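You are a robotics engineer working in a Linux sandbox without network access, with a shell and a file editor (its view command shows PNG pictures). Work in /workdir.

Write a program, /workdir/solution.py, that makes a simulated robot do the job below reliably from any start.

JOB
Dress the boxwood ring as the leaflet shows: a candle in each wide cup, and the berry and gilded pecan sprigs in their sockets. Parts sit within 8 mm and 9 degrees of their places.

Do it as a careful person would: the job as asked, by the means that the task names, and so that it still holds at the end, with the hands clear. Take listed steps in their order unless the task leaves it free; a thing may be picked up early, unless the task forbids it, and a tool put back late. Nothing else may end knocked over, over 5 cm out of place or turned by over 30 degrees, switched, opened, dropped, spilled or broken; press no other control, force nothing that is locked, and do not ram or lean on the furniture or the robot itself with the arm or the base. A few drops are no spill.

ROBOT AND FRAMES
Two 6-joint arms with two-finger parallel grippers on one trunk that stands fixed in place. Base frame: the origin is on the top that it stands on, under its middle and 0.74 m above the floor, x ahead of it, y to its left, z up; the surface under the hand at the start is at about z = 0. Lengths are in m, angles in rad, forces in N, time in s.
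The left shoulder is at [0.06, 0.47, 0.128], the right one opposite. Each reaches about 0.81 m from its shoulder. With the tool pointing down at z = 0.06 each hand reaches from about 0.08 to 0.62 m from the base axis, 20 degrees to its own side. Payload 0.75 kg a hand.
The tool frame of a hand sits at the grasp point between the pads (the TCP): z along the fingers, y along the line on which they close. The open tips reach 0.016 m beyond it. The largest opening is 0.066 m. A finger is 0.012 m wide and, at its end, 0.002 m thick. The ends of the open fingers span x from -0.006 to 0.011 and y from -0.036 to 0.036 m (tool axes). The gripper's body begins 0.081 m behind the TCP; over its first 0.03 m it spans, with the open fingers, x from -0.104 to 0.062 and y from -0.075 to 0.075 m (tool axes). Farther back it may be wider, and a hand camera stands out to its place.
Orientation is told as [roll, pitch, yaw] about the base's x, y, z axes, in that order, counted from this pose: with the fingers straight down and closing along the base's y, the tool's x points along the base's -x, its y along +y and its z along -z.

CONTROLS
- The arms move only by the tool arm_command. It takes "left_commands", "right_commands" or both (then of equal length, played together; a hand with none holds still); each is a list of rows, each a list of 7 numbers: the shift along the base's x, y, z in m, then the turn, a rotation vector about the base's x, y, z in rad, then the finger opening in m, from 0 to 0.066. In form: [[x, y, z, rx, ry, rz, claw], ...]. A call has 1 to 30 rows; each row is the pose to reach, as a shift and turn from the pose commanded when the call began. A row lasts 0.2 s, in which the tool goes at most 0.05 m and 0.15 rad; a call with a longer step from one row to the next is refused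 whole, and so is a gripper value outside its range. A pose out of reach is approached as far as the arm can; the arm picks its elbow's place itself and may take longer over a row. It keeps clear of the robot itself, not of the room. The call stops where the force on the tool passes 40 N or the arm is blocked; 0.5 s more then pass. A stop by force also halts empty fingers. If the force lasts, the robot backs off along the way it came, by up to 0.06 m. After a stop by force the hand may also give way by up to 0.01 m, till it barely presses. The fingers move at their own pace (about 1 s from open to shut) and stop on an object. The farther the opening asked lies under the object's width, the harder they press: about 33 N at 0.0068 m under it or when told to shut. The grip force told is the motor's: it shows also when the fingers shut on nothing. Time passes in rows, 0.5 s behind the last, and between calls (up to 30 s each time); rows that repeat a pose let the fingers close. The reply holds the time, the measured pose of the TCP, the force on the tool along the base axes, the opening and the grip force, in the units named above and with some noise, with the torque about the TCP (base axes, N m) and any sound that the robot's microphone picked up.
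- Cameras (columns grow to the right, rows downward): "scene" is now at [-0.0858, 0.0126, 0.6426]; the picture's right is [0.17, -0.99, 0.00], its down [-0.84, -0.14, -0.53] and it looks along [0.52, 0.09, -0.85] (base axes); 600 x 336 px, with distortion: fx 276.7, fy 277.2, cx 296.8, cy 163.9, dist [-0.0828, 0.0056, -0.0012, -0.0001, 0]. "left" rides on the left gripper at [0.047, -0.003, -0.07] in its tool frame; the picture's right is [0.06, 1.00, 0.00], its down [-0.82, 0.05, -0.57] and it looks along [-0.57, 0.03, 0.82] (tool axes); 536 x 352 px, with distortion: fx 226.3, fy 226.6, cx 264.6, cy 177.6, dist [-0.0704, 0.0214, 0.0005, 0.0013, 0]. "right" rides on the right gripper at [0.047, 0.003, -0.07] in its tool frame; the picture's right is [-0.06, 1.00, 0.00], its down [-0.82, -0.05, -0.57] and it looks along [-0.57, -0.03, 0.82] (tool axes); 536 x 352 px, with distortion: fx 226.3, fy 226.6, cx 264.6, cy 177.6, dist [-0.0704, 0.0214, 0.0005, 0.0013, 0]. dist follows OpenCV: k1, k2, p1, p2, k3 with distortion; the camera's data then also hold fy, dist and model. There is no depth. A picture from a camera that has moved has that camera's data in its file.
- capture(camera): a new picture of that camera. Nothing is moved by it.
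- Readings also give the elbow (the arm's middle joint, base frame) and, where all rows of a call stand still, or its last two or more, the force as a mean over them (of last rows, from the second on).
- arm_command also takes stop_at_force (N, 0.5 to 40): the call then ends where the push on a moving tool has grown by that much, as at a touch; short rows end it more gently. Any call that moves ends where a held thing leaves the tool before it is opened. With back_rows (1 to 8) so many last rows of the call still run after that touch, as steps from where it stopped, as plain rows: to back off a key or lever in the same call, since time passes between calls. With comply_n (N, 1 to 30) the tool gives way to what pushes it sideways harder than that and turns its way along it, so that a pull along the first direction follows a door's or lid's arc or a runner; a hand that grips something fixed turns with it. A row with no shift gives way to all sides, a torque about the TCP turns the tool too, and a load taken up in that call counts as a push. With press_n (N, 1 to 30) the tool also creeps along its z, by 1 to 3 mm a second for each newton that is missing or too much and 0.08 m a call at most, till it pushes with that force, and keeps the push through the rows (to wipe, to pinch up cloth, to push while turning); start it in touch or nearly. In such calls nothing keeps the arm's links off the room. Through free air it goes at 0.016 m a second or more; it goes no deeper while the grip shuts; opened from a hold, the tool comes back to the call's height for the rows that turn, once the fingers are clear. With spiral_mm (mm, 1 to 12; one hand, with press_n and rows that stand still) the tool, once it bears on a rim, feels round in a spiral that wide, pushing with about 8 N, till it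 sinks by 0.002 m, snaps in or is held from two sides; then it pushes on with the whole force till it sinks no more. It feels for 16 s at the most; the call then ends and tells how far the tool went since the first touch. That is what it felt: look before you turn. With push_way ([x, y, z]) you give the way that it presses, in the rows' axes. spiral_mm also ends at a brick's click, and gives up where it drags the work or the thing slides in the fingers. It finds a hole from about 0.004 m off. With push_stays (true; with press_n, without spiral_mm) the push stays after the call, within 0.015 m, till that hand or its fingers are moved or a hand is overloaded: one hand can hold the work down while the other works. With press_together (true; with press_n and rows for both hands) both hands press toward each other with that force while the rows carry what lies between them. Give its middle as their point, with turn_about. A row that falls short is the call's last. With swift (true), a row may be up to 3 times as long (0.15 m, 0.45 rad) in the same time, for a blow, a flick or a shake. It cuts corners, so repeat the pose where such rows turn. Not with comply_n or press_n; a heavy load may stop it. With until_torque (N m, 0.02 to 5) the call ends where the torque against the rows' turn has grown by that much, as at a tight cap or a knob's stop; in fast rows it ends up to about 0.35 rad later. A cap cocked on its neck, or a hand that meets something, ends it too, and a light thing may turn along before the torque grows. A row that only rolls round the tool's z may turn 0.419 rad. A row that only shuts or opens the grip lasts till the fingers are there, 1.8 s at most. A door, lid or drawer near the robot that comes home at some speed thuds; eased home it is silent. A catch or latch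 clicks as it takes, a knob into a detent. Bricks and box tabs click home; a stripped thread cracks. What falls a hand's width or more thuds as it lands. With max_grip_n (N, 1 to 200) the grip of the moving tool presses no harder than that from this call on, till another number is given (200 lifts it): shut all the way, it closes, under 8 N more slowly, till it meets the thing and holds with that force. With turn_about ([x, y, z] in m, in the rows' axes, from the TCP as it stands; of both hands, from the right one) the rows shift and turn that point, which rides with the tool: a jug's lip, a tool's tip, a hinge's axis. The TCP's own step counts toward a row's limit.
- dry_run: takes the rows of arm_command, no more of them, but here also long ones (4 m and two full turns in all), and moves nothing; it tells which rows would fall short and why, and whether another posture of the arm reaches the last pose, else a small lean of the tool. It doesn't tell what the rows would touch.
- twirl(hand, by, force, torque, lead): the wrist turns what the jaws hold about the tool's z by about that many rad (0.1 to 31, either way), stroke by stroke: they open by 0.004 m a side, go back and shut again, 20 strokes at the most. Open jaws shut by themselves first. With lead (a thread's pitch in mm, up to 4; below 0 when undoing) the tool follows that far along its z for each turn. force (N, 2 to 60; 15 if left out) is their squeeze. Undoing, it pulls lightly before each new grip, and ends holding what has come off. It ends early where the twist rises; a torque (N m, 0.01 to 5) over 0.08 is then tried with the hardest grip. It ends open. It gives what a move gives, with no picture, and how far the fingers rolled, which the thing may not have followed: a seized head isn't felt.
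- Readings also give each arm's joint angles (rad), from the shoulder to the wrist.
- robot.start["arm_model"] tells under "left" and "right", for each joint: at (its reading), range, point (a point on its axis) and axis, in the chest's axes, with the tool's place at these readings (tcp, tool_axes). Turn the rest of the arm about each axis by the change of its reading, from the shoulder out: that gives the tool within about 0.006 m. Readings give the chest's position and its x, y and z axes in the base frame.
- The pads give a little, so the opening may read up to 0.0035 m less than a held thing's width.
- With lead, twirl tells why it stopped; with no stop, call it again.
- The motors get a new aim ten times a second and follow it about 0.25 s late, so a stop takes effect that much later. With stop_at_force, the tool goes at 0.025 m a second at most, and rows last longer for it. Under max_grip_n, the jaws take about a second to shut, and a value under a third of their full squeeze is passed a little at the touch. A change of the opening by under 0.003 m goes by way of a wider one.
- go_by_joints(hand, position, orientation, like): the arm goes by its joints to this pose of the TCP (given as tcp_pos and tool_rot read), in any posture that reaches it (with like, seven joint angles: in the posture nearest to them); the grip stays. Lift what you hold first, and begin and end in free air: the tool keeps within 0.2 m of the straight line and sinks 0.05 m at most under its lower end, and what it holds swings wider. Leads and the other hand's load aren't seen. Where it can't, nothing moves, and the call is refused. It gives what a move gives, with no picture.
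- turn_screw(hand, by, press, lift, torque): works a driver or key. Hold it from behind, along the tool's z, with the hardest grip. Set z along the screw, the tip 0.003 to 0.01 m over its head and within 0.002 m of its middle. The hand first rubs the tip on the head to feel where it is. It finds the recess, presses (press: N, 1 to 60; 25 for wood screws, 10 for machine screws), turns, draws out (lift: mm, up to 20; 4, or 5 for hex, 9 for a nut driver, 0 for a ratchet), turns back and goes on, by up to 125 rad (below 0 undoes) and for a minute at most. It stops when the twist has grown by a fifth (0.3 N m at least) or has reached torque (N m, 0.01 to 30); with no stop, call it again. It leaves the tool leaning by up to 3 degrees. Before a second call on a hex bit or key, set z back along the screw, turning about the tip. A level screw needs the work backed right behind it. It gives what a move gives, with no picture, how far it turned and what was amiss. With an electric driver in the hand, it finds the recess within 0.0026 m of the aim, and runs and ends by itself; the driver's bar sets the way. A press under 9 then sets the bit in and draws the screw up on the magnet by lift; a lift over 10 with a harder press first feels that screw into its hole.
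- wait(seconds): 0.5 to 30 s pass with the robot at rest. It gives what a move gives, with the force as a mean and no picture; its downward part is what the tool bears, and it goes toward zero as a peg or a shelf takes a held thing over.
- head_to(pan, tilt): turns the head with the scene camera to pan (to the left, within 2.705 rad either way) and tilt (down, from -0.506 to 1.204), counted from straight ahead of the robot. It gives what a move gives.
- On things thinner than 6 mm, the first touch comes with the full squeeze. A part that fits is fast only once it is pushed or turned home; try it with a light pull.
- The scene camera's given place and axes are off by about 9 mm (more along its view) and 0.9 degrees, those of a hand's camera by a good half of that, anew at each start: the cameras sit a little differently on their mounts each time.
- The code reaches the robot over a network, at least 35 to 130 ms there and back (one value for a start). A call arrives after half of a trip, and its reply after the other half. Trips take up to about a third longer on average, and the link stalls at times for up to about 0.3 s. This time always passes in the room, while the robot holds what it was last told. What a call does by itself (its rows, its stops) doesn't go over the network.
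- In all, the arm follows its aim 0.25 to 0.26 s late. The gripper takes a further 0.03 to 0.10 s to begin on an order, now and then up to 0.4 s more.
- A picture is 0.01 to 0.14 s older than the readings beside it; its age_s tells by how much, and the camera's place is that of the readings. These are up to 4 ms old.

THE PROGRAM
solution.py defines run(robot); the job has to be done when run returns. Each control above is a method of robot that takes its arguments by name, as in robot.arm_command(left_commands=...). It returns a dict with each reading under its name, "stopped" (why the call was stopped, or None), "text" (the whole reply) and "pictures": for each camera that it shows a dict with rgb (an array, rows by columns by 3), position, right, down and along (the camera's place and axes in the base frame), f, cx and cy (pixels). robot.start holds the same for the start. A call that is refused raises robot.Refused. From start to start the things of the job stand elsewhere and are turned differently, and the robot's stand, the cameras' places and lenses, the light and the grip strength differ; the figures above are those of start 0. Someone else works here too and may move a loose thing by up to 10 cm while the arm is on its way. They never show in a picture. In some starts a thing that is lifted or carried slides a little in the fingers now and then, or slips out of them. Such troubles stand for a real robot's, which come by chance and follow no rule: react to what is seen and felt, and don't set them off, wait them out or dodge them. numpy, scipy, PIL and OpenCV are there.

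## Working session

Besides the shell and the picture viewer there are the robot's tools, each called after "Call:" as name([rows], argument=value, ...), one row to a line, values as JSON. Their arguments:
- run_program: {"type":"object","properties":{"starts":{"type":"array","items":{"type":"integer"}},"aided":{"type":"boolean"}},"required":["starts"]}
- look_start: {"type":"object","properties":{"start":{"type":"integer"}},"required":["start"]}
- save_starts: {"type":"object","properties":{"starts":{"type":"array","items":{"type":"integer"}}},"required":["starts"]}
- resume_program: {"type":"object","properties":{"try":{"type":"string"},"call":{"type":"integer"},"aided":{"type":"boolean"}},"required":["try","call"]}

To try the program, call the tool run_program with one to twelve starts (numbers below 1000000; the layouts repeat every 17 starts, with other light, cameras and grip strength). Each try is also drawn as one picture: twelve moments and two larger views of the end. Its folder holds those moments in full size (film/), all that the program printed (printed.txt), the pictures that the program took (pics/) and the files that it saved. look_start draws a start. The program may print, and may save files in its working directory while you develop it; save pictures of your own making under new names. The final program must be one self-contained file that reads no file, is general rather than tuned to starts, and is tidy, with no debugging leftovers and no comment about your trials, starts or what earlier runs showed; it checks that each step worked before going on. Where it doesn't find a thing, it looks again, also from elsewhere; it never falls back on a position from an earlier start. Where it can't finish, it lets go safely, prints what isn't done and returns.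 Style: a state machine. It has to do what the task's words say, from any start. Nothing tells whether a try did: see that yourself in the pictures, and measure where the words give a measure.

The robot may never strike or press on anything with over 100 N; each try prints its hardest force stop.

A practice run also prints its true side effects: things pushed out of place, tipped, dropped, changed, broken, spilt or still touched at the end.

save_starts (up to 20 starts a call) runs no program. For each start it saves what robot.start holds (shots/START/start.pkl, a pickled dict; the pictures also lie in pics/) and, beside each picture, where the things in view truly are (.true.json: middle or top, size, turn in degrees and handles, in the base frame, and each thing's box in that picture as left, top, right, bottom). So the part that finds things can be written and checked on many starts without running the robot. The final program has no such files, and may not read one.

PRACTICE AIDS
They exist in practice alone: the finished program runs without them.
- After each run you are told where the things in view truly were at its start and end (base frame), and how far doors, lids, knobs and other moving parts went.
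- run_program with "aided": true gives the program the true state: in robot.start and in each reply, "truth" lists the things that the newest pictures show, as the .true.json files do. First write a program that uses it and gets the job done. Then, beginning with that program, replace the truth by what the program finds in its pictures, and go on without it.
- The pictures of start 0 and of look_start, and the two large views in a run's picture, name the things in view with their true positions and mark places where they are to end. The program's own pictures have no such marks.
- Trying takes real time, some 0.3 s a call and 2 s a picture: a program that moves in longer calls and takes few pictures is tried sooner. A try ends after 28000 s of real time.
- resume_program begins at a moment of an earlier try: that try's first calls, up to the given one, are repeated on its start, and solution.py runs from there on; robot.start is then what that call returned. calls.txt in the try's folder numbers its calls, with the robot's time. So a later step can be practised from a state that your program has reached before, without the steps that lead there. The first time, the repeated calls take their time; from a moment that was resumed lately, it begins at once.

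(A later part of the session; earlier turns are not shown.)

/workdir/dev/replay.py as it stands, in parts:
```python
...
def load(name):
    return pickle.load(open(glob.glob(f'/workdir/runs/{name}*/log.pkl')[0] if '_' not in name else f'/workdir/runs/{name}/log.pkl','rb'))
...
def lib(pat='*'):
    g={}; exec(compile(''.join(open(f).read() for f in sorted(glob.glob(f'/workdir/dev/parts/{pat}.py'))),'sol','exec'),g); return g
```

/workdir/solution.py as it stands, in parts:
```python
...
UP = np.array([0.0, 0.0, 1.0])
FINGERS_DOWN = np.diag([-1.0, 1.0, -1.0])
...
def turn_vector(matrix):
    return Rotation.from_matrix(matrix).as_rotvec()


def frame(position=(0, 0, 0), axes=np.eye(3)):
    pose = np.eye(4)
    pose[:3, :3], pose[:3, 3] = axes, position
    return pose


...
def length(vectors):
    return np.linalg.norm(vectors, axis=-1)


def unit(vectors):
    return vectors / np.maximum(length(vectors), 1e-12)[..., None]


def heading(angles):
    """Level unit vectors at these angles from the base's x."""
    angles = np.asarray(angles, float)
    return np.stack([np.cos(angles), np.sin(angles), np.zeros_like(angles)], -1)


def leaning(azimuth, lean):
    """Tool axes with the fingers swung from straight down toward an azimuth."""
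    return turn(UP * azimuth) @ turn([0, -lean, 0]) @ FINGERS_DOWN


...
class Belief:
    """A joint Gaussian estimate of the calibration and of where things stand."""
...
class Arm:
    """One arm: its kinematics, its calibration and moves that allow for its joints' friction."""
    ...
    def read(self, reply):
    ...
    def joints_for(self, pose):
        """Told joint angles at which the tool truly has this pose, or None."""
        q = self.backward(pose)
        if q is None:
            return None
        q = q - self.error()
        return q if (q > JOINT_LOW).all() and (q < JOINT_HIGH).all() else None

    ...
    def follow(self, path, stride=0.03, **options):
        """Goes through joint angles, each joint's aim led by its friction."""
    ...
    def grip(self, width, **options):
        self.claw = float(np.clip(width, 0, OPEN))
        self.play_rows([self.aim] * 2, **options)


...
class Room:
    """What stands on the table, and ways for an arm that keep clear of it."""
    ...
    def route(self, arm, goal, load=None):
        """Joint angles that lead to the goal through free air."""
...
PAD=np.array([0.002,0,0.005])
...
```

```bash
cd /workdir/dev; cat exp2.py wrap.py replay.py events.py show.py t10.py t11.py
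```

```text
KEEP_TRUTH=True
np.set_printoptions(precision=4,suppress=True,linewidth=150)
NAME={'berry sprig':BERRY,'gilded pecan sprig':PECAN,'short candle':CANDLE}
PAD=np.array([0.002,0,0.005])
def track(arm,reach,slack,seats=range(9),least=4):
    v=arm.look(); ring=arm.belief['ring']; m=RimMap(v,ring,reach); r=m.best_ring(ring[2]+np.radians([-4,0,4]),reach,slack)
    return measure_ring(arm,v,m.mouths(r,seats,slack+0.002),least)
def run(robot):
    T=robot.start['truth']
    t=[t for t in T if t['name']=='boxwood ring'][0]
    B=Belief(); B.assume('ring',[*t['centre'][:2],np.radians(t['yaw']+90)],[0.0004,0.0004,0.006])
    L=Arm(robot,'left',B); R=Arm(robot,'right',B); c=np.array([*t['centre'][:2],0.04]); room=Room(B,[L,R])
    for t in T:
        if t['name']=='candle ring leaflet': room.leaflet=(t['centre'][0]-0.12,t['centre'][1]-0.22,t['centre'][1]+0.22)
    def refresh():
        T=robot.capture(camera='scene')['truth']
        room.parts=[Part(NAME[t['name']],[*t['centre'][:2],t['foot_top_z'][0]],STOCK if t['tilt']<10 and abs(t['foot_top_z'][0]-0.008)<0.002 else SEATED) for t in T if t['name'] in NAME and t['foot_top_z'][0]<0.03]
        for t in T:
            if t['name']=='boxwood ring' and length(B['ring'][:2]-t['centre'][:2])>0.004: print('ring moved',t); B.assume('ring',[*t['centre'][:2],np.radians(t['yaw']+90)],[0.0004,0.0004,0.006])
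    park={L:frame([0.37,0.44,0.25],leaning(0,0.2)),R:frame([0.37,-0.44,0.25],leaning(0,0.2))}
    def go(A,p,load=None):
        q=A.joints_for(p)
        if q is None: raise Setback('unreachable')
        A.follow(room.route(A,q,load),0.04)
    robot.head_to(pan=0,tilt=1.05)
    for A in(R,L):
        p=park[A]; go(A,p); A.read(robot.go_by_joints(hand=A.side,position=p[:3,3].tolist(),orientation=Rotation.from_matrix(p[:3,:3]@FINGERS_DOWN).as_euler('xyz').tolist())); A.aim=p
        print(measure_fingers(A,A.look()),end=' ')
    refresh()
    def calib(A):
        for az,ln,d in((1.1,0.3,0.3),(0,0.1,0.25),(1.0,0.55,0.24),(2.2,0.3,0.25)):
            ax=leaning(az*A.sign,ln); p=frame(c-ax@(np.array([0.047,0,-0.07])+d*np.array([-0.26,0,0.966])),ax)
            if room.gap_at(A,[p],OPEN)<0.02: print('no',end=' '); continue
            go(A,p); print(len(track(A,0.05,0.006)),end=' ')
    def best(A,pt,lean,w,ign,ups):
        out=[]; d=pt-A.shoulder; rad=np.arctan2(d[1],d[0])
        for da in np.radians(np.arange(-160,161,10)):
            G=frame(pt,leaning(rad+da,lean))@frame(-PAD)
            g=room.gap_at(A,[G@frame([0,0,-0.1]),G]+[frame(UP*u)@G for u in ups],w,ign)
            eye=carry(G,[0.047,0,-0.07])+UP*0.025; see=min([p.distance(np.linspace(eye,pt-UP*0.04,8)).min() for p in room.parts if p is not ign]+[0.015])
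            if g>0: out.append((min(g,0.015)+0.5*see-0.002*da*da,g,rad+da))
        return max(out) if out else None
    for kind,A,seats in((BERRY,R,(1,4,7)),(PECAN,R,(2,5,8)),(CANDLE,L,(6,0,3))):
        if kind!=PECAN: calib(A)
        for seat in seats:
          try:
            go(A,park[A]); refresh(); h=GRIP_HEIGHT[kind]; w=GIRTH[kind]
            P=[p for p in room.parts if p.kind==kind and p.place==STOCK]
            if not P: print('none left'); continue
            part=min(P,key=lambda p:abs(p.foot[1]))
            for lean in(0.52,0.62,0.72,0.42):
                a=best(A,part.at(h),lean,w+0.016,part,[0.05]); b=best(A,seats_of(B['ring'])[seat]+UP*(h-0.02),lean,w+0.006,None,[0.05])
                if a and b: break
            else: print('no plan',kind,seat,a,b); continue
            G=frame(part.at(h),leaning(a[2],lean))@frame(-PAD); A.claw=w+0.016
            go(A,G@frame([0,0,-0.1])); A.look(); A.glide(G@frame([0,0,-0.05])); A.look()
            T=robot.log[-1][2]['truth']; d=min([length(np.array(t['centre'][:2])-part.foot[:2]) for t in T if NAME.get(t['name'])==kind]+[1])
            if d>0.004: print('part moved',d); A.glide(G@frame([0,0,-0.1])); continue
            A.settle(G); A.grip(0); A.look(); room.parts.remove(part); hold=inverse(A.tool())@frame(part.foot)
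            A.glide(frame([0,0,0.05])@G,0.01); A.look()
            aim=lambda z:frame(seats_of(B['ring'])[seat]+UP*z,turn(UP*(b[2]-a[2])))@inverse(hold)
            go(A,aim(0.03),load=carry(hold,[[0,0,0],[0,0,0.03]])); n=[len(track(A,0.01,0.003,least=1))]
            if A.width<w-0.008: print('LOST',kind,seat,len(robot.log)); refresh(); A.grip(OPEN); A.glide(A.tool()@frame([0,0,-0.08])); continue
            A.settle(aim(0.01),point=hold[:3,3]); n+=[len(track(A,0.01,0.003,least=1))]; A.settle(aim(0.003),point=hold[:3,3])
            for z in(-0.006,-0.014,-0.022): A.glide(aim(z),0.004)
            print(kind[0],seat,lean,round(a[1],3),round(b[1],3),n,((A.tool()-aim(0))[:3,3]*1e3).round(1),A.force)
            A.look(); A.grip(w+0.006); A.glide(A.tool()@frame([0,0,-0.08])); A.look(); room.parts.append(Part(kind,seats_of(B['ring'])[seat]-UP*0.02,SEATED))
          except Setback as e: print('SETBACK',e,len(robot.log),robot.log[-1][2]['text'][-200:] if 'stopped' in str(e) else '')
        go(A,park[A])
    refresh()


# ---- development recorder
import pickle as _pk
_inner_run = run
class _Rec:
    def __init__(s, robot):
        s._r = robot; s.Refused = robot.Refused
        s.start = {k: v for k, v in robot.start.items() if k != 'truth' or KEEP_TRUTH}
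        s.log = [('start', {}, s._pack(robot.start))]
    def _pack(s, r):
        r = dict(r)
        if r.get('pictures'):
            r['pictures'] = {c: dict(p, rgb=cv2.imencode('.png', p['rgb'], [16, 1])[1]) for c, p in r['pictures'].items()}
        return r
    def __getattr__(s, name):
        def call(**kw):
            try: r = getattr(s._r, name)(**kw)
            except s.Refused as e:
                s.log.append((name, kw, str(e))); raise
            s.log.append((name, kw, s._pack(r)))
            return {k: v for k, v in r.items() if k != 'truth' or KEEP_TRUTH}
        return call
KEEP_TRUTH = globals().get('KEEP_TRUTH', False)
def run(robot):
    rec = _Rec(robot)
    try: _inner_run(rec)
    finally: _pk.dump(rec.log, open('log.pkl', 'wb'))
import pickle,cv2,glob,numpy as np
def unpack(r):
    if isinstance(r,dict) and r.get('pictures'):
        r=dict(r); r['pictures']={c:dict(p,rgb=cv2.imdecode(p['rgb'],1)) for c,p in r['pictures'].items()}
    return r
def load(name):
    return pickle.load(open(glob.glob(f'/workdir/runs/{name}*/log.pkl')[0] if '_' not in name else f'/workdir/runs/{name}/log.pkl','rb'))
class End(BaseException): pass
class Replay:
    class Refused(Exception): pass
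    def __init__(s,name): s.all=load(name); s.i=0; s.start=unpack(s.all[0][2]); s.log=s.all[:1]
    def __getattr__(s,name):
        def call(**kw):
            if name=='capture':
                while s.i+1<len(s.all) and s.all[s.i+1][0]!='capture': s.i+=1
            if s.i+1>=len(s.all): raise End()
            if s.all[s.i+1][0]!=name: raise End(f'diverged at {s.i}: {name} vs {s.all[s.i+1][0]}')
            s.i+=1; s.log=s.all[:s.i+1]; return unpack(s.all[s.i][2])
        return call
def pictures(name):
    """yields (call index, camera, picture, last reading, truth)"""
    last=None
    for i,(n,kw,r) in enumerate(load(name)):
        if isinstance(r,str): continue
        if 'time_s' in r: last=r
        if n=='capture': yield i,kw['camera'],unpack(r)['pictures'][kw['camera']],last,r.get('truth')
def lib(pat='*'):
    g={}; exec(compile(''.join(open(f).read() for f in sorted(glob.glob(f'/workdir/dev/parts/{pat}.py'))),'sol','exec'),g); return g
import sys
from replay import *
def events(name,held=True):
    L=load(name); prev=None; print('==',name)
    for i,(n,kw,r) in enumerate(L):
        if isinstance(r,str): print(i,'REFUSED',r[:200]); continue
        side='left' if 'left_commands' in kw or kw.get('hand')=='left' else 'right'
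        t=[x for x in r['text'].split('\n') if not x.startswith(('time_s','left_','right_','chest','head pan','left joints allow','right joints allow','stops so far','hardest','taken','every row'))]
        if t: print(i,r.get('time_s'),r.get(side+'_joint angles'),r.get(side+'_elbow'),r.get(side+'_tcp_pos'),[x[-130:] for x in t])
        if 'truth' in r:
            cur={t['name']:t for t in r['truth'] if t['name'] in('boxwood ring','sprig block','candle block','candle ring leaflet')}
            prev=prev or {}
            for k in cur:
                if k in prev and (np.linalg.norm(np.subtract(cur[k]['centre'],prev[k]['centre']))>0.004 or abs(cur[k]['yaw']-prev[k]['yaw'])>2): print(i,'MOVED',k,prev[k]['centre'],prev[k]['yaw'],cur[k]['centre'],cur[k]['yaw'])
                prev[k]=cur[k]
if __name__=='__main__':
    import os
    for f in sorted(glob.glob(f'/workdir/runs/{sys.argv[1]}*')): events(os.path.basename(f))
import sys
from replay import *
from sheet import sheet
name=sys.argv[1]; idx=eval(sys.argv[2]); L=load(name)
ims=[]
for i in idx:
    r=unpack(L[i][2]); ims.append(list(r['pictures'].values())[0]['rgb'][...,::-1])
sheet(ims,int(sys.argv[3]),labels=idx,scale=float(sys.argv[4]))
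from data import *
import json,time,sys
for s in range(17):
    t0=time.time(); st=pickle.load(open(f'/workdir/shots/{s}/start.pkl','rb')); T=[]
    for c in('scene','left','right'):
        for t in json.load(open(f'/workdir/shots/{s}/pics/000_{c}.true.json'))['things']:
            if not any(x['centre']==t['centre'] for x in T): T.append(t)
    class R: start=st
    B=Belief(); A={k:Arm(R,k,B) for k in('left','right')}; room=Room(B,list(A.values())); D={t['name']:t for t in T}
    t=D['boxwood ring']; B.assume('ring',[*t['centre'][:2],np.radians(t['yaw']+90)],[1e-3]*3)
    room.leaflet=find_leaflet(View(st['pictures']['scene']))
    for a in A.values(): a.q=a.park=a.joints_for(frame([0.37,-0.44*a.sign,0.25],leaning(0,0.2)))
    room.parts=[Part(NAME[t['name']],[*t['centre'][:2],0.008],STOCK) for t in T if t['name'] in NAME]; room.block_spots=[p.foot for p in room.parts]
    out=f'{s:2d}'
    for kind in ORDER:
        a=A['left' if kind==CANDLE else 'right']; S=seats_of(B['ring'])
        for seat in sorted([i for i in range(9) if KIND_AT[i]==kind],key=lambda i:-length(S[i]-a.shoulder)):
            goal=Part(kind,S[seat]-UP*0.02,SEATED); w=GIRTH[kind]; C=[]
            for lean in(0.52,0.64,0.76,0.42):
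                h=hold_of(kind,lean); m2,az2=room.best_azimuth(a,h,goal,w+0.01)
                for p in room.parts:
                    if p.kind==kind and p.place==STOCK and m2>0:
                        m1,az1=room.best_azimuth(a,h,p,w+0.014); C.append((min(m1,m2)-0.02*abs(lean-0.52),lean,az1,az2,p,h))
                if C and max(c[0] for c in C)>0.04: break
            if not C: out+=' --'; continue
            m,lean,az1,az2,p,h=max(C,key=lambda c:c[0])
            if m<0: out+=' NONE'; continue
            rel=lambda az,p:int(round(np.degrees(az-np.arctan2(*(p.foot-a.shoulder)[1::-1]))))
            G=tool_for(h,p,az1); P=tool_for(h,goal,az2); n=''
            try:
                a.q=a.park; a.width=a.claw=w+0.014; n+=str(len(room.route(a,a.joints_for(behind(G,STAND_OFF))))); room.parts.remove(p)
                a.q=a.joints_for(above(G,LIFT)); a.width=a.claw=w; q=a.joints_for(above(P,0.05))
                if q is None: n+='H'; q=a.joints_for(above(P,0.035))
                n+=str(len(room.route(a,q,h))); room.parts.append(goal)
                a.q=a.joints_for(behind(P,STAND_OFF)); n+=str(len(room.route(a,a.park)))
            except Setback: n+='X'
            a.q=a.park; out+=f' |{m*1e3-30:.0f} {"" if lean==0.52 else lean} {rel(az1,p)} {rel(az2,goal)} {n}'
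    print(out,f'{time.time()-t0:.0f}s')
src=open('t10.py').read().split("    out=f'{s:2d}'")[0].replace('range(17)','(6,10)')
exec(src+'''
    for a,kind in((A['left'],CANDLE),(A['right'],BERRY)):
      p=min(room.parts,key=lambda p:length(p.foot-a.shoulder)); d=p.foot-a.shoulder; print(s,kind,p.foot,length(d[:2]),np.arctan2(d[1],d[0])); keep=room.parts
      room.parts=[x for x in keep if x.kind!=kind or x is p]
      for lean in(0.42,0.52,0.64,0.76,0.88):
        h=hold_of(kind,lean); o=f'{lean}'
        for da in(-164,-156,-148,-135,-120,120,135,148,156,164):
            G=tool_for(h,p,np.arctan2(d[1],d[0])+np.radians(da)); w=GIRTH[kind]+0.012
            g=[room.gap_at(a,[x],w,p) for x in(G,above(G,0.025),behind(G,0.09))]; o+=' |'+' '.join('  x' if x==-1 else f'{x*1e3:3.0f}' for x in g)
        print(o)
      room.parts=keep
''')
```

```bash
cd /workdir/dev; cat data.py t5.py t6.py t8.py sheet.py; ls ../runs | tail -20; python t11.py
```

```text
from replay import *
from sheet import sheet
globals().update(lib())
np.set_printoptions(precision=4,suppress=True,linewidth=170)
NAME={'berry sprig':BERRY,'gilded pecan sprig':PECAN,'short candle':CANDLE}
_c={}
def view_of(d):
    if d['run'] not in _c: _c.clear(); _c[d['run']]=load(d['run'])
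    return View(unpack(_c[d['run']][d['i']][2])['pictures'][d['side']]).seen_from(d['pose'])
V=pickle.load(open('/workdir/dev/views.pkl','rb'))
def held(d):
    if d['claw']>0.001 or d['width']<0.01: return None
    T=[t for t in d['truth'] if t['name'] in NAME]
    t=min(T,key=lambda t:length(np.array(t['centre'])-d['tool'][:3,3])); return t
def crop(rgb,c,w,h,s,pts=(),cols=((0,255,255),(255,0,255),(0,255,0))):
    M=np.array([[s,0,-(c[0]-w/2)*s],[0,s,-(c[1]-h/2)*s]],float)
    if rgb.ndim==2: rgb=np.dstack([rgb]*3)
    im=cv2.warpAffine(np.clip(rgb[...,::-1],0,255).astype(np.uint8),M,(int(w*s),int(h*s)),flags=cv2.INTER_CUBIC)
    for P,col in zip(pts,cols):
        for p in np.reshape(P,(-1,2)): cv2.circle(im,tuple(np.round((M@[*p,1])*8).astype(int).tolist()),10,col,-1,cv2.LINE_AA,3)
    return im
from data import *
import sys,time
rng=np.random.default_rng(1)
ims={k:[] for k in NAME.values()}; E={k:[] for k in NAME.values()}
t0=time.time()
for k,d in enumerate(V):
    if d['claw']>0.001 and k+2<len(V) and (held(V[k+1]) or held(V[k+2])) and d['run'][:3]=='011':
        e=V[k+1] if held(V[k+1]) else V[k+2]
        t=min([t for t in d['truth'] if t['name'] in NAME],key=lambda t:length(np.array(t['centre'])-e['tool'][:3,3]))
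        kind=NAME[t['name']]; true=np.array([*t['centre'][:2],0.008]); v=view_of(d)
        p,s=Matcher(v,kind).fit(Part(kind,true+[*rng.normal(0,0.005,2),0],STOCK),shifts(LEVEL,0.006))
        fw=unit((true-v.eye)*[1,1,0]); err=p.foot-true; e2=np.array([err@fw,err@np.cross(UP,fw)])*1e3
        E[kind].append([*e2,*s,bool(held(V[k+1]))])
        prof=PROFILE[kind] if kind!=CANDLE else [(0.018,0.0105)]+PROFILE[kind][2:]
        h,o,n=silhouette(v,p,prof,50)
        im=crop(v.rgb,v.project(p.at(0.05)),90,140,1.9,[v.project(p.at(h)+o)]); cv2.putText(im,f'{e2.round(1)} {s[1]:.2f}',(2,14),0,0.45,(255,255,0)); ims[kind].append(im)
print(time.time()-t0)
for k in E:
    e=np.array(E[k])
    for c in(0,1): x=e[e[:,4]==c]; print(k,c,len(x),x.mean(0),x.std(0),x[:,3].min())
sheet(ims[CANDLE],10); sheet(ims[BERRY][:20]+ims[PECAN][:20],10,out='/workdir/v/b.png')
from data import *
import sys,time
ims=[]; Z={k:[] for k in NAME.values()}; t0=time.time()
for k,d in enumerate(V):
    t=held(d)
    if t and held(V[k-1]) and not held(V[k-2]) and d['run'][:3]=='011' and d['good']:
      kind=NAME[t['name']]; s0=f"{d['run'][9:]:2s} {d['i']:3d} {kind[0]}"; out=[]; cr=[]
      for j in range(3):
        e=V[k+j]
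        if not held(e): break
        v=view_of(e).seen_from(d['pose']); h=GRIP_HEIGHT[kind]
        foot=t['centre']-UP*(0.047 if kind==CANDLE else 0.038)
        fw=unit((foot-v.eye)*[1,1,0]); F=np.array([fw,np.cross(UP,fw),UP]); top=0.09 if kind==CANDLE else h
        moves=swings(F[:2],0.06,top)+swings(F[:2],0.04,0)+[(*(foot-v.eye)*0.02/1,*(foot+UP*top-v.eye)/((foot+UP*top-v.eye)[2])*(foot-v.eye)[2]*0.02/top-(foot-v.eye)*0.02/top)]
        p,s=Matcher(v,kind).fit(Part(kind,foot,HELD),moves)
        out.append([*v.project(p.foot),*F@(p.foot-foot)*1e3,*np.degrees(F@p.axis)[:2],*s])
        s0+=' |'+' '.join(f'{x:5.1f}' for x in out[-1][2:7])+f' {s[0]:.2f} {s[1]:.2f}'
        pts=[]
        for prof in ([PROFILE[kind],STEM] if kind!=CANDLE else [PROFILE[kind],WICK]):
            hh,o,n=silhouette(v,p,prof,50 if prof is PROFILE[kind] else 14); pts.append(v.project(p.at(hh)+o))
        cr.append(crop(v.rgb,v.project(foot+UP*0.01),70,80,3,pts))
      out=np.array(out); Z[kind].append(out[0,2:]); dev=np.abs(out[:,:2]-out[0,:2]).max()
      if dev>1.5: print(s0,round(dev,1)); ims+=cr
for k in Z: print(k,len(Z[k]),np.mean(Z[k],0).round(2),np.std(Z[k],0).round(2),np.min(Z[k],0)[-2:])
print(time.time()-t0)
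sheet(ims,9)
from data import *
import time,os,sys
def scenes():
    for s in range(17):
        import json
        st=pickle.load(open(f'/workdir/shots/{s}/start.pkl','rb')); yield f's{s}',st['pictures']['scene'],json.load(open(f'/workdir/shots/{s}/pics/000_scene.true.json'))['things']
    for f in sorted(glob.glob('/workdir/runs/011*')):
        P=[p for p in pictures(os.path.basename(f)) if p[1]=='scene']
        for p in P[::5]: yield f'{f[-2:]}_{p[0]}',p[2],p[4]
for nm,pic,T in scenes():
    v=View(pic); t0=time.time(); D={t['name']:t for t in T}; t=D['boxwood ring']; true=np.array([*t['centre'][:2],np.radians(t['yaw']+90)])
    seated=[s for s,m in enumerate(seats_of(true)) if any(x['name'] in NAME and length(np.array(x['centre'])-m-UP*0.022)<0.01 for x in T)]
    ring=find_ring(v,seated,0); e=ring-true; v.pose[:2,3]-=e[:2]
    lf=find_leaflet(v); t=D.get('candle ring leaflet',dict(centre=[0,0,0],yaw=-90)); s=f'{nm:7s} {len(seated)} {(e*[1e3,1e3,57]).round()} '
    s+='none' if lf is None else f"{(carry(inverse(lf),t['centre'])[:2]*1e3).round()} {np.degrees(np.arctan2(lf[1,0],lf[0,0]))-t['yaw']-90:.0f}"
    for kind in (BERRY,PECAN,CANDLE):
        M=Matcher(v,kind); tr=np.array([x['centre'][:2] for x in T if NAME.get(x['name'])==kind]+[[9,9]]); good=[];bad=[0];err=[0]
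        for spot in M.blobs(0.008+GRIP_HEIGHT[kind]):
            if abs(spot[1])<0.585 and -0.05<spot[0]<0.62:
                p,sc=M.fit(Part(kind,spot-UP*GRIP_HEIGHT[kind],STOCK),shifts(LEVEL,0.006)); d=length(tr-p.foot[:2]).min()
                if d<0.025: good.append(block_around(v,p.foot)*(sc[0]>0.4)); err.append(d)
                else: bad.append(block_around(v,p.foot)*(sc[0]>0.4))
        n=sum(NAME.get(x['name'])==kind and abs(x['foot_top_z'][0]-0.008)<0.002 for x in T)
        s+=f' | {len(good)}/{n} {min(good+[1]):.2f} {max(bad):.2f} {max(err)*1e3:.0f}'
    print(s,f'{time.time()-t0:.1f}s')
import sys,cv2,glob,numpy as np,os
def sheet(ims,cols=3,out='/workdir/v/a.png',labels=None,scale=1):
    h=max(i.shape[0] for i in ims); w=max(i.shape[1] for i in ims)
    o=[]
    for k,i in enumerate(ims):
        c=np.zeros((h,w,3),np.uint8); c[:i.shape[0],:i.shape[1]]=i
        if scale!=1: c=cv2.resize(c,None,fx=scale,fy=scale,interpolation=cv2.INTER_CUBIC if scale>1 else cv2.INTER_AREA)
        if labels: cv2.putText(c,str(labels[k]),(4,16),0,0.5,(255,255,0),1,cv2.LINE_AA)
        o.append(c)
    while len(o)%cols: o.append(o[0]*0)
    cv2.imwrite(out,np.vstack([np.hstack(o[r:r+cols]) for r in range(0,len(o),cols)]))
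if __name__=='__main__':
    fs=sorted(glob.glob(glob.glob(f'/workdir/runs/{sys.argv[1]}_*')[0]+'/pics/*.png'))
    idx=eval(sys.argv[2]) if len(sys.argv)>2 else range(len(fs))
    fs=[fs[i] for i in idx]
    sheet([cv2.imread(f) for f in fs],int(sys.argv[3]) if len(sys.argv)>3 else 3,labels=[os.path.basename(f) for f in fs],scale=float(sys.argv[4]) if len(sys.argv)>4 else 1)
002_start6
003_start4
004_start4
005_start13
005_start2
005_start7
006_start11
006_start4
007_start6
008_start9
009_start9
010_start9
011_start0
011_start1
011_start10
011_start2
011_start3
011_start5
012_start10
6 candle [0.122 0.353 0.008] 0.132365441109075 -1.0841720252622353
0.42 |  x   x   x |-14 -26 -14 |-15 -26 -15 |-17 -28 -15 |-20 -29 -14 |-33 -47 -34 |-24 -39 -25 |-19 -33 -20 |-16 -30 -17 |  x   x   x
0.52 |  x   x   x | -1  -7   6 | -7  -8   5 |-11 -10   5 |-11 -12   4 |-11 -25 -11 |-11 -16   4 | -7 -11   5 | -1  -8   6 |  x   x   x
0.64 |  x   x   x |  x  15   x | -6  13  -1 | -8   9   1 | -8   2   7 | -8   2   7 | -8  12   1 | -6  17  -1 |  x  17   x |  x   x   x
0.76 |  x   x   x |  x   x   x | -6  14  -6 | -6  10  -5 | -6   0   0 | -6   0   0 | -6  10  -5 | -6  14  -6 |  x   x   x |  x   x   x
0.88 |  x   x   x |  x   x   x | -3   8 -12 | -3   8 -11 | -3  -1  -6 | -3  -1  -6 | -3   8 -11 | -3   8 -12 |  x   x   x |  x   x   x
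6 berry sprig [ 0.196 -0.385  0.008] 0.1602928881766125 0.5589299594262094
0.42 |  x   x   x |  8  23  17 |  9  17  17 |  9   9  22 |  3   3  29 |  3   3  29 |  9   9  22 | 17  17  17 | 24  24  17 |  x   x   x
0.52 |  x   x   x |  6  21  11 |  8  17  11 |  9   9  15 |  3   3  23 |  3   3  23 |  9   9  15 | 15  17  11 | 19  24  11 |  x   x   x
0.64 |  x   x   x |  3  19   3 |  8  18   4 |  9  10   7 |  3   5  15 |  3   5  15 |  6  10   7 |  7  18   4 | 11  25   3 |  x   x   x
0.76 |  x   x   x |  x  17   x | -0  18  -4 |  9  11  -0 |  3   7   7 |  3   7   7 | -2  11  -0 | -0  19  -4 |  x  18   x |  x   x   x
0.88 |  x   x   x |  x   x   x | -8  11 -11 |  3  14  -8 |  4  10  -1 | -2  10  -1 | -9  13  -8 | -6  11 -11 |  x   x   x |  x   x   x
10 candle [0.132 0.365 0.008] 0.12731457104353766 -0.9697225722971472
0.42 |  x   x   x |-14 -24 -13 |-13 -23 -12 |-13 -22  -9 |-13 -20  -4 |-41 -55 -43 |-31 -45 -33 |-25 -38 -26 |-22 -35 -23 |  x   x   x
0.52 |  x   x   x | -6  -7   6 |-11  -6   5 |-11  -6   7 |-11  -4  13 |-18 -34 -14 |-11 -24  -5 |-11 -17   1 | -6 -14   4 |  x   x   x
0.64 |  x   x   x |  x  14   x | -8  13  -0 | -8   7   1 | -8  -3   6 | -8  -6   6 | -8   4   1 | -8   9  -0 |  x  12   x |  x   x   x
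0.76 |  x   x   x |  x   x   x | -6  14  -6 | -6   5  -5 | -6  -4  -0 | -6  -4  -0 | -6   5  -5 | -6  14  -6 |  x   x   x |  x   x   x
0.88 |  x   x   x |  x   x   x | -3   8 -11 | -3   3 -11 | -6  -6  -6 | -6  -6  -6 | -3   3 -11 | -3   8 -11 |  x   x   x |  x   x   x
10 berry sprig [ 0.12  -0.352  0.008] 0.1323782459469833 1.1003920638583053
0.42 |  x   x   x | -2  -1  16 | -9  -1  16 |-19  -1  19 |-25  -2  25 |-25  -2  25 |-19  -1  19 | -9  -1  16 | -2  -1  16 |  x   x   x
0.52 |  x   x   x | -2   1  11 | -9   1  11 |-19   1  13 |-24  -4  19 |-24  -4  19 |-19   1  13 | -9   1  11 | -2   1  11 |  x   x   x
0.64 |  x   x   x |  x   4   x | -9   4   5 |-18   4   7 |-21  -5  12 |-21  -5  12 |-18   4   7 | -9   4   5 |  x   4   x |  x   x   x
0.76 |  x   x   x |  x   x   x | -8   6  -1 |-18   6   0 |-19  -7   5 |-19  -7   5 |-18   6   0 | -8   6  -1 |  x   x   x |  x   x   x
0.88 |  x   x   x |  x   x   x |  x   9  -7 |-16   4  -6 |-16  -8  -1 |-16  -8  -1 |-16   4  -6 |  x   9  -7 |  x   x   x |  x   x   x
```

View /workdir/start0/pics/000_scene.png

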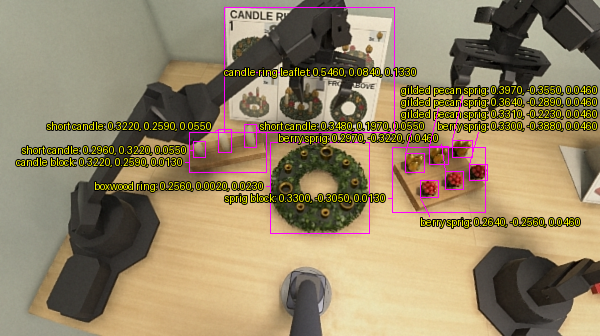

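```bash
cd /workdir/dev; cat probe.py probe_an.py; cat ../runs/012_start10/printed.txt | cut -c1-220 | head -70; python probe_an.py | head -60
```

```text
import re
PAD=np.array([0.002,0,0.005])
def run(robot):
    B=Belief(); L=Arm(robot,'left',B); R=Arm(robot,'right',B); room=Room(B,[L,R])
    park={L:frame([0.37,0.44,0.25],leaning(0,0.2)),R:frame([0.37,-0.44,0.25],leaning(0,0.2))}
    robot.head_to(pan=0,tilt=1.05)
    for A in(R,L):
        p=park[A]; A.follow(room.route(A,A.joints_for(p)),0.04); A.read(robot.go_by_joints(hand=A.side,position=p[:3,3].tolist(),orientation=Rotation.from_matrix(p[:3,:3]@FINGERS_DOWN).as_euler('xyz').tolist())); A.aim=p
    robot.capture(camera='scene')
    out=[]
    for A in (R,L):
      for sw in (0.7,1.3):
        rad=sw*A.sign
        for lean in(0.35,0.52,0.7):
          for da in np.radians([-160,-135,-110,-85,-60,-30,0,30,60,85,110,135,160]):
            pose=lambda r,d,z:frame(A.shoulder*[1,1,0]+heading(rad)*r+UP*z,leaning(rad+d,lean))@frame(-PAD)
            rs=np.linspace(0.3,0.07,24)
            P=[pose(0.33,0,0.2),pose(0.33,da/2,0.15),pose(0.33,da,0.07)]+[pose(r,da,0.07) for r in rs]
            rows=[[*(p[:3,3]-A.aim[:3,3]).tolist(),*turn_vector(p[:3,:3]@A.aim[:3,:3].T).tolist(),0.05] for p in P]
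            try: t=robot.dry_run(**{A.side+'_commands':rows})['text']
            except robot.Refused as e: t=str(e)
            out.append((A.side,sw,lean,da,P,t))
    import pickle; pickle.dump(out,open('probe.pkl','wb'))
    print(out[1][-1][:900])
import re
from replay import *
g=lib(); globals().update(g)
np.set_printoptions(precision=3,suppress=True,linewidth=170)
R=Replay('012_start10'); B=Belief(); A={s:Arm(R,s,B) for s in('left','right')}
D=pickle.load(open('/workdir/runs/012_start10/probe.pkl','rb'))
import collections
tab=collections.defaultdict(list)
for side,sw,lean,da,P,t in D:
    m=re.search(r'\(row (\d+): (.*?); short by ([\d.]+) m',t)
    if not m: tab[side,sw,lean].append('   ok  ' if 'short' not in t else '   ?   '); continue
    row=int(m.group(1)); r=0.3-0.01*(row-4)+float(m.group(3))
    k={'the arm would meet the robot\'s body':'B'}.get(m.group(2),m.group(2))
    if k!='B': print(k); k='x'
    tab[side,sw,lean].append(f' {r:.3f}{k}')
for k,v in tab.items(): print(k,''.join(v))
print(R.start['arm_model']['left']['range'])
for side,sw,lean,da,P,t in D:
    m=re.search(r'\(row (\d+): the arm would meet.*?; short by ([\d.]+) m',t)
    if not m or side!='left': continue
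    r=0.3-0.01*(int(m.group(1))-4)+float(m.group(2)); a=A[side]; rad=sw*a.sign
    p=frame(a.shoulder*[1,1,0]+heading(rad)*r+UP*0.07,leaning(rad+da,lean))@frame([-0.002,0,-0.005])
    q=a.backward(p); pl,tool=a.chain(q); hp=hand_points(0.05); h=carry(tool,hp)
    corner=pl[1]+0.3*(np.sin(q[1])*heading(q[0]*a.sign)+np.cos(q[1])*UP)
    G=[to_drum(h,a.shoulder,0.075,0.165),to_segments(h,pl[1:2],pl[2:3])[:,0],to_segments(h,pl[1:2],corner[None])[:,0]]
    print(sw,lean,int(round(np.degrees(da))),round(r,3),q,[f'{x.min():.3f} {hp[x.argmin()]}' for x in G[:2]],round(G[2].min(),3))
right hand would fall short: row 20, 21, 22, 23, 24, 25, 26, 27 (row 20: the arm would meet the robot's body; short by 0.009 m and 0.0 rad; no clear posture reaches the last pose from here)
joint 6 at its end (1 is at the shoulder)
joint 6 at its end (1 is at the shoulder)
joint 6 at its end (1 is at the shoulder)
joint 6 at its end (1 is at the shoulder)
joint 6 at its end (1 is at the shoulder)
joint 6 at its end (1 is at the shoulder)
joint 6 at its end (1 is at the shoulder)
joint 6 at its end (1 is at the shoulder)
joint 6 at its end (1 is at the shoulder)
joint 6 at its end (1 is at the shoulder)
joint 6 at its end (1 is at the shoulder)
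joint 6 at its end (1 is at the shoulder)
joint 6 at its end (1 is at the shoulder)
joint 6 at its end (1 is at the shoulder)
joint 6 at its end (1 is at the shoulder)
joint 6 at its end (1 is at the shoulder)
joint 6 at its end (1 is at the shoulder)
joint 6 at its end (1 is at the shoulder)
joint 6 at its end (1 is at the shoulder)
joint 6 at its end (1 is at the shoulder)
joint 6 at its end (1 is at the shoulder)
joint 6 at its end (1 is at the shoulder)
joint 6 at its end (1 is at the shoulder)
joint 6 at its end (1 is at the shoulder)
('right', 0.7, 0.35)  0.130B 0.149B 0.161B 0.165B 0.167B 0.151B 0.128B 0.146B 0.167B 0.166B 0.161B 0.151B 0.317x
('right', 0.7, 0.52)  0.133B 0.147B 0.159B 0.165B 0.172B 0.156B 0.148B 0.152B 0.172B 0.168B 0.160B 0.148B 0.317x
('right', 0.7, 0.7)  0.134B 0.148B 0.158B 0.167B 0.179B 0.167B 0.169B 0.160B 0.179B 0.170B 0.159B 0.150B 0.316x
('right', 1.3, 0.35)  0.127B 0.144B 0.149B 0.156B 0.155B 0.147B 0.125B 0.148B 0.156B 0.155B 0.329x 0.323x 0.317x
('right', 1.3, 0.52)  0.127B 0.142B 0.147B 0.160B 0.157B 0.152B 0.151B 0.156B 0.160B 0.159B 0.328x 0.323x 0.317x
('right', 1.3, 0.7)  0.128B 0.139B 0.147B 0.164B 0.169B 0.168B 0.169B 0.167B 0.165B 0.164B 0.327x 0.322x 0.317x
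('left', 0.7, 0.35)  0.317x 0.150B 0.161B 0.166B 0.166B 0.146B 0.128B 0.151B 0.167B 0.164B 0.160B 0.146B 0.128B
('left', 0.7, 0.52)  0.317x 0.149B 0.160B 0.168B 0.171B 0.152B 0.147B 0.156B 0.171B 0.165B 0.158B 0.146B 0.131B
('left', 0.7, 0.7)  0.316x 0.151B 0.158B 0.170B 0.179B 0.160B 0.168B 0.166B 0.177B 0.166B 0.156B 0.148B 0.132B
('left', 1.3, 0.35)  0.317x 0.323x 0.329x 0.154B 0.156B 0.148B 0.125B 0.147B 0.154B 0.155B 0.148B 0.142B 0.126B
('left', 1.3, 0.52)  0.317x 0.323x 0.328x 0.157B 0.160B 0.155B 0.149B 0.152B 0.158B 0.159B 0.148B 0.140B 0.126B
('left', 1.3, 0.7)  0.317x 0.322x 0.327x 0.162B 0.165B 0.165B 0.169B 0.167B 0.168B 0.162B 0.148B 0.137B 0.128B
[[-3.05433, 3.05433], [-1.81514, 1.22173], [0.0, 0.0], [0.03491, 3.10669], [-3.05433, 3.05433], [-1.8326, 2.19911], [-3.05433, 3.05433]]
0.7 0.35 -135 0.15 [ 0.461 -0.343  2.506  0.187  1.286 -2.676] ['0.024 [-0.106 -0.03  -0.081]', '0.090 [-0.106 -0.03  -0.081]'] 0.097
0.7 0.35 -110 0.161 [ 0.365 -0.376  2.532  0.286  1.225 -2.385] ['0.019 [-0.03  -0.075 -0.081]', '0.098 [-0.03  -0.075 -0.081]'] 0.1
0.7 0.35 -85 0.166 [ 0.298 -0.46   2.594  0.366  1.146 -2.061] ['0.017 [-0.03  -0.075 -0.081]', '0.097 [-0.03  -0.075 -0.081]'] 0.097
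0.7 0.35 -60 0.166 [ 0.278 -0.587  2.673  0.403  1.056 -1.67 ] ['-0.006 [ 0.062 -0.075 -0.081]', '0.069 [ 0.062 -0.075 -0.081]'] 0.069
0.7 0.35 -30 0.146 [ 0.325 -0.854  2.789  0.323  1.007 -1.045] ['-0.034 [ 0.062 -0.075 -0.081]', '0.041 [ 0.062 -0.075 -0.081]'] 0.041
0.7 0.35 0 0.128 [ 0.7   -1.066  2.846 -0.     1.012  0.   ] ['-0.033 [ 0.062  0.    -0.081]', '0.032 [ 0.07   0.    -0.095]'] 0.032
0.7 0.35 30 0.151 [ 1.056 -0.827  2.78  -0.323  0.985  1.032] ['-0.030 [ 0.062  0.075 -0.081]', '0.045 [ 0.062  0.075 -0.081]'] 0.045
0.7 0.35 60 0.167 [ 1.119 -0.583  2.67  -0.403  1.053  1.668] ['-0.005 [ 0.062  0.075 -0.081]', '0.070 [ 0.062  0.075 -0.081]'] 0.07
0.7 0.35 85 0.164 [ 1.107 -0.467  2.599 -0.365  1.15   2.064] ['0.015 [-0.03   0.075 -0.081]', '0.095 [-0.03   0.075 -0.081]'] 0.095
0.7 0.35 110 0.16 [ 1.037 -0.38   2.535 -0.286  1.226  2.386] ['0.018 [-0.03   0.075 -0.081]', '0.097 [-0.03   0.075 -0.081]'] 0.099
0.7 0.35 135 0.146 [ 0.944 -0.357  2.518 -0.185  1.289  2.679] ['0.023 [-0.106  0.03  -0.081]', '0.087 [-0.106  0.03  -0.081]'] 0.094
0.7 0.35 160 0.128 [ 0.821 -0.382  2.537 -0.08   1.329  2.946] ['0.013 [-0.07   0.03  -0.081]', '0.060 [-0.106  0.03  -0.081]'] 0.069
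0.7 0.52 -135 0.149 [ 0.389 -0.213  2.449  0.233  1.382 -2.767] ['0.038 [-0.106 -0.03  -0.081]', '0.094 [-0.106 -0.03  -0.081]'] 0.105
0.7 0.52 -110 0.16 [ 0.249 -0.264  2.497  0.366  1.316 -2.537] ['0.028 [-0.03  -0.075 -0.081]', '0.105 [-0.03  -0.075 -0.081]'] 0.108
0.7 0.52 -85 0.168 [ 0.141 -0.365  2.583  0.491  1.221 -2.283] ['0.017 [-0.03  -0.075 -0.081]', '0.096 [-0.03  -0.075 -0.081]'] 0.098
0.7 0.52 -60 0.171 [ 0.079 -0.527  2.694  0.586  1.107 -1.972] ['-0.001 [ 0.062 -0.075 -0.081]', '0.075 [ 0.062 -0.075 -0.081]'] 0.075
0.7 0.52 -30 0.152 [ 0.047 -0.886  2.851  0.562  1.036 -1.434] ['-0.038 [ 0.062 -0.075 -0.081]', '0.036 [ 0.05  -0.075 -0.125]'] 0.038
0.7 0.52 0 0.147 [ 0.7   -1.136  2.907 -0.     0.851  0.   ] ['-0.037 [ 0.07   0.    -0.095]', '0.039 [ 0.07   0.    -0.095]'] 0.039
0.7 0.52 30 0.156 [ 1.325 -0.866  2.845 -0.565  1.01   1.417] ['-0.035 [ 0.062  0.075 -0.081]', '0.040 [ 0.05   0.075 -0.125]'] 0.041
0.7 0.52 60 0.171 [ 1.321 -0.527  2.694 -0.586  1.107  1.972] ['-0.001 [ 0.062  0.075 -0.081]', '0.075 [ 0.062  0.075 -0.081]'] 0.075
0.7 0.52 85 0.165 [ 1.268 -0.375  2.59  -0.487  1.226  2.289] ['0.014 [-0.03   0.075 -0.081]', '0.093 [-0.03   0.075 -0.081]'] 0.095
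0.7 0.52 110 0.158 [ 1.155 -0.27   2.503 -0.364  1.317  2.54 ] ['0.026 [-0.03   0.075 -0.081]', '0.103 [-0.03   0.075 -0.081]'] 0.106
0.7 0.52 135 0.146 [ 1.015 -0.223  2.458 -0.231  1.383  2.77 ] ['0.037 [-0.106  0.03  -0.081]', '0.092 [-0.106  0.03  -0.081]'] 0.102Exception ignored on flushing sys.stdout:
BrokenPipeError: [Errno 32] Broken pipe
```

```bash
cd /workdir/dev; cat > probe2.py <<'EOF'
import re
def run(robot):
    B=Belief(); L=Arm(robot,'left',B); R=Arm(robot,'right',B); room=Room(B,[L,R])
    park={L:frame([0.37,0.44,0.25],leaning(0,0.2)),R:frame([0.37,-0.44,0.25],leaning(0,0.2))}
    robot.head_to(pan=0,tilt=1.05)
    for A in(R,L):
        p=park[A]; A.follow(room.route(A,A.joints_for(p)),0.04); A.read(robot.go_by_joints(hand=A.side,position=p[:3,3].tolist(),orientation=Rotation.from_matrix(p[:3,:3]@FINGERS_DOWN).as_euler('xyz').tolist())); A.aim=p
    robot.capture(camera='scene')
    A=R
    def probe(sw,lean,da,z,w):
            rad=sw*A.sign; da=np.radians(da)
            pose=lambda r,d,z:frame(A.shoulder*[1,1,0]+heading(rad)*r+UP*z,leaning(rad+d,lean))@frame(-PAD)
            rs=np.linspace(0.18,0.07,23)
            P=[pose(0.33,0,0.2),pose(0.3,da/4,0.2),pose(0.3,da/2,0.15),pose(0.25,da*0.75,0.15),pose(0.2,da,0.12)]+[pose(r,da,z) for r in rs]
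            rows=[]; last=np.zeros(3)
            for p in P:
                v=turn_vector(p[:3,:3]@A.aim[:3,:3].T); v=min((v,v-2*np.pi*unit(v)),key=lambda x:length(x-last)); last=v
                rows.append([*(p[:3,3]-A.aim[:3,3]).tolist(),*v.tolist(),w])
            try: t=robot.dry_run(**{A.side+'_commands':rows})['text']
            except robot.Refused as e: return 'ref'
            m=re.search(r'\(row (\d+): (.*?); short by ([\d.]+) m',t)
            if not m: return '  ok '
            return f'{(0.18-0.005*(int(m.group(1))-6)+float(m.group(3)))*1e3:4.0f}'+('B' if 'body' in m.group(2) else m.group(2)[6])
    for w in(0.052,0.032):
        A.grip(w)
        for lean in(0.3,0.45,0.6,0.75):
            print(w,lean,'da',*[probe(1.05,lean,da,0.065,w) for da in(-168,-164,-160,160,164,168)],'z',*[probe(1.05,lean,-162,z,w) for z in(0.055,0.065,0.072,0.078,0.084,0.09,0.1,0.12)])
    print('sw',*[probe(sw,0.52,-164,0.065,0.032) for sw in np.arange(0,1.7,0.2)])
EOF
cat parts/*.py probe2.py wrap.py > ../solution.py
```

```text
(no output)
```

Call:
run_program(starts=[10], aided=true)

```text
start 10: the program ran to its end; ended at 14 s after 129 calls; force stops 0; side effects: none; picture: runs/013_start10/film.png
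truly, at the start (base frame, m): boxwood ring middle [0.195, 0.009, 0.023], turned -91.0 degrees; berry sprig middle [0.112, -0.204, 0.046], turned -87.0 degrees; berry sprig middle [0.116, -0.278, 0.046], turned -87.0 degrees; berry sprig middle [0.12, -0.352, 0.046], turned -87.0 degrees; gilded pecan sprig middle [0.186, -0.2, 0.046], turned -87.0 degrees; gilded pecan sprig middle [0.19, -0.274, 0.046], turned -87.0 degrees; gilded pecan sprig middle [0.194, -0.348, 0.046], turned -87.0 degrees; short candle middle [0.132, 0.365, 0.055], turned -81.0 degrees; short candle middle [0.143, 0.298, 0.055], turned -81.0 degrees; short candle middle [0.154, 0.231, 0.055], turned -81.0 degrees; candle ring leaflet middle [0.461, -0.065, 0.133], turned -84.0 degrees; sprig block middle [0.153, -0.276, 0.013], turned -87.0 degrees; candle block middle [0.143, 0.298, 0.013], turned -81.0 degrees
truly, at the end (base frame, m): boxwood ring middle [0.195, 0.009, 0.023], turned -91.0 degrees; berry sprig middle [0.112, -0.204, 0.046], turned -87.0 degrees; berry sprig middle [0.116, -0.278, 0.046], turned -87.0 degrees; berry sprig middle [0.12, -0.352, 0.046], turned -87.0 degrees; gilded pecan sprig middle [0.186, -0.2, 0.046], turned -87.0 degrees; gilded pecan sprig middle [0.19, -0.274, 0.046], turned -87.0 degrees; gilded pecan sprig middle [0.194, -0.348, 0.046], turned -87.0 degrees; short candle middle [0.132, 0.365, 0.055], turned -81.0 degrees; short candle middle [0.143, 0.298, 0.055], turned -81.0 degrees; short candle middle [0.154, 0.231, 0.055], turned -81.0 degrees; candle block middle [0.143, 0.298, 0.013], turned -81.0 degrees; sprig block middle [0.153, -0.276, 0.013], turned -87.0 degrees; candle ring leaflet middle [0.461, -0.065, 0.133], turned -84.0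 degrees
0.052 0.3 da  117B  118B  121B  134B  132B  129B z  122B  120B  118B  117B  117B  117B  109B   76B
0.052 0.45 da  118B  118B  120B  133B  131B  129B z  119B  119B  119B  118B  118B  118B  109B   75B
0.052 0.6 da  120B  119B  121B  134B  132B  130B z  120B  120B  120B  120B  120B  118B  109B   74B
0.052 0.75 da  121B  120B  122B  134B  133B  132B z  121B  121B  121B  120B  120B  117B  109B   73B
0.032 0.3 da  120B  120B  121B  132B  130B  128B z  120B  120B  120B  120B  120B  120B  104B   ok 
0.032 0.45 da  121B  121B  122B  129B  128B  128B z  122B  122B  122B  121B  121B  120B  103B   ok 
0.032 0.6 da  122B  122B  123B  130B  129B  128B z  122B  122B  122B  122B  122B  120B  104B   ok 
0.032 0.75 da  123B  122B  123B  131B  130B  130B z  123B  123B  123B  123B  123B  119B  104B   ok 
sw  124B  129B  133B  132B  129B  123B  116B  123B  128B
```

```bash
cd /workdir/dev; python - <<'EOF'
s=open('probe2.py').read().split("    for w in(0.052,0.032):")[0]
s+='''    rng=np.random.default_rng(0); out=[]
    for w in(0.056,0.04,0.033,0.02):
        A.grip(w)
        for k in range(110):
            a=(rng.uniform(0.2,1.55),rng.uniform(0.35,0.9),rng.choice([-1,-1,1])*(168-rng.uniform(0,1)**2*90),rng.uniform(0.05,0.115),w)
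            out.append((*a,probe(*a)))
    print(*[probe(1.05,0.5,-135,0.065,w) for w in(0,0.02,0.04,0.066)]); A.grip(0.066)
    print(*[probe(1.05,0.5,-135,0.065,w) for w in(0,0.02,0.04,0.066)])
    import pickle; pickle.dump(out,open('probe.pkl','wb'))
'''
open('probe3.py','w').write(s)
EOF
cat parts/*.py probe3.py wrap.py > ../solution.py
```

```text
(no output)
```

Call:
run_program(starts=[10], aided=true)

```text
start 10: the program ran to its end; ended at 31 s after 459 calls; force stops 0; side effects: none; picture: runs/014_start10/film.png
truly, at the start (base frame, m): boxwood ring middle [0.195, 0.009, 0.023], turned -91.0 degrees; berry sprig middle [0.112, -0.204, 0.046], turned -87.0 degrees; berry sprig middle [0.116, -0.278, 0.046], turned -87.0 degrees; berry sprig middle [0.12, -0.352, 0.046], turned -87.0 degrees; gilded pecan sprig middle [0.186, -0.2, 0.046], turned -87.0 degrees; gilded pecan sprig middle [0.19, -0.274, 0.046], turned -87.0 degrees; gilded pecan sprig middle [0.194, -0.348, 0.046], turned -87.0 degrees; short candle middle [0.132, 0.365, 0.055], turned -81.0 degrees; short candle middle [0.143, 0.298, 0.055], turned -81.0 degrees; short candle middle [0.154, 0.231, 0.055], turned -81.0 degrees; candle ring leaflet middle [0.461, -0.065, 0.133], turned -84.0 degrees; sprig block middle [0.153, -0.276, 0.013], turned -87.0 degrees; candle block middle [0.143, 0.298, 0.013], turned -81.0 degrees
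truly, at the end (base frame, m): boxwood ring middle [0.195, 0.009, 0.023], turned -91.0 degrees; berry sprig middle [0.112, -0.204, 0.046], turned -87.0 degrees; berry sprig middle [0.116, -0.278, 0.046], turned -87.0 degrees; berry sprig middle [0.12, -0.352, 0.046], turned -87.0 degrees; gilded pecan sprig middle [0.186, -0.2, 0.046], turned -87.0 degrees; gilded pecan sprig middle [0.19, -0.274, 0.046], turned -87.0 degrees; gilded pecan sprig middle [0.194, -0.348, 0.046], turned -87.0 degrees; short candle middle [0.132, 0.365, 0.055], turned -81.0 degrees; short candle middle [0.143, 0.298, 0.055], turned -81.0 degrees; short candle middle [0.154, 0.231, 0.055], turned -81.0 degrees; candle block middle [0.143, 0.298, 0.013], turned -81.0 degrees; sprig block middle [0.153, -0.276, 0.013], turned -87.0 degrees; candle ring leaflet middle [0.461, -0.065, 0.133], turned -84.0 degrees
 127B  127B  127B  127B
 136B  136B  136B  136B
```

```bash
cd /workdir/dev; ls ../runs | tail -3; cat > zone.py <<'EOF'
from replay import *
globals().update(lib())
from scipy.optimize import least_squares
np.set_printoptions(precision=4,suppress=True,linewidth=170)
D=pickle.load(open('/workdir/runs/014_start10/probe.pkl','rb'))
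import collections; print(collections.Counter(d[-1][-1] for d in D))
D=[d for d in D if d[-1][-1]=='B' and int(d[-1][:-1])<178]
P=np.array([frame(heading(sw)*int(t[:-1])*1e-3+UP*z,leaning(sw+np.radians(da),lean))@frame(-PAD) for sw,lean,da,z,w,t in D]); W=np.array([d[4] for d in D])
def gap(p):
    F=np.stack([np.einsum('nij,nj->ni',P[:,:3,:3],np.column_stack([W*0+p[0],s*(W/2+p[1]),W*0+p[2]]))+P[:,:3,3] for s in(-1,1)],1)
    S=p[3:].reshape(-1,4)
    return (length(F[:,:,None]-S[:,:3])-S[:,3]).min((1,2))
rng=np.random.default_rng(0)
for n in(2,3,4):
  best=None
  for k in range(12):
    p0=np.r_[0,0.01,0,np.ravel([(0.06*np.cos(a),0.06*np.sin(a),0.04,0.08) for a in np.linspace(0.3,2,n)])]; p0=p0+rng.normal(0,0.01,len(p0))
    r=least_squares(lambda p:np.r_[gap(p),0.003*(p-p0)],p0,loss='soft_l1',f_scale=0.001)
    if best is None or r.cost<best.cost: best=r
  g=gap(best.x); print(n,best.x,np.percentile(g,[0,2,10,50,90,98,100])*1e3)
EOF
python zone.py
```

```text
012_start10
013_start10
014_start10
Counter({'B': 434, '6': 6})
2 [ 0.0029  0.0012  0.0057  0.055   0.0435  0.0461  0.0667 -0.0007  0.0803  0.0678  0.0439] [-13.5456  -9.4124  -5.9649   0.0184   5.9277   9.1745  18.1342]
3 [ 0.0056  0.      0.0066  0.0744  0.0389  0.0585  0.049   0.0554  0.0657  0.0615  0.0454 -0.0033  0.0817  0.0648  0.0446] [-10.2254  -7.9705  -4.1033  -0.0339   5.1097   8.0484  17.0511]
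4 [ 0.0054 -0.0004  0.007   0.0805  0.0411  0.0598  0.0429  0.0585  0.0702  0.0626  0.0406 -0.0012  0.0876  0.0666  0.0394 -0.0004 -0.0013  0.0746  0.0833] [-7.7954 -5.4767 -3.7183 -0.0197  4.8943  8.702  17.2931]
```

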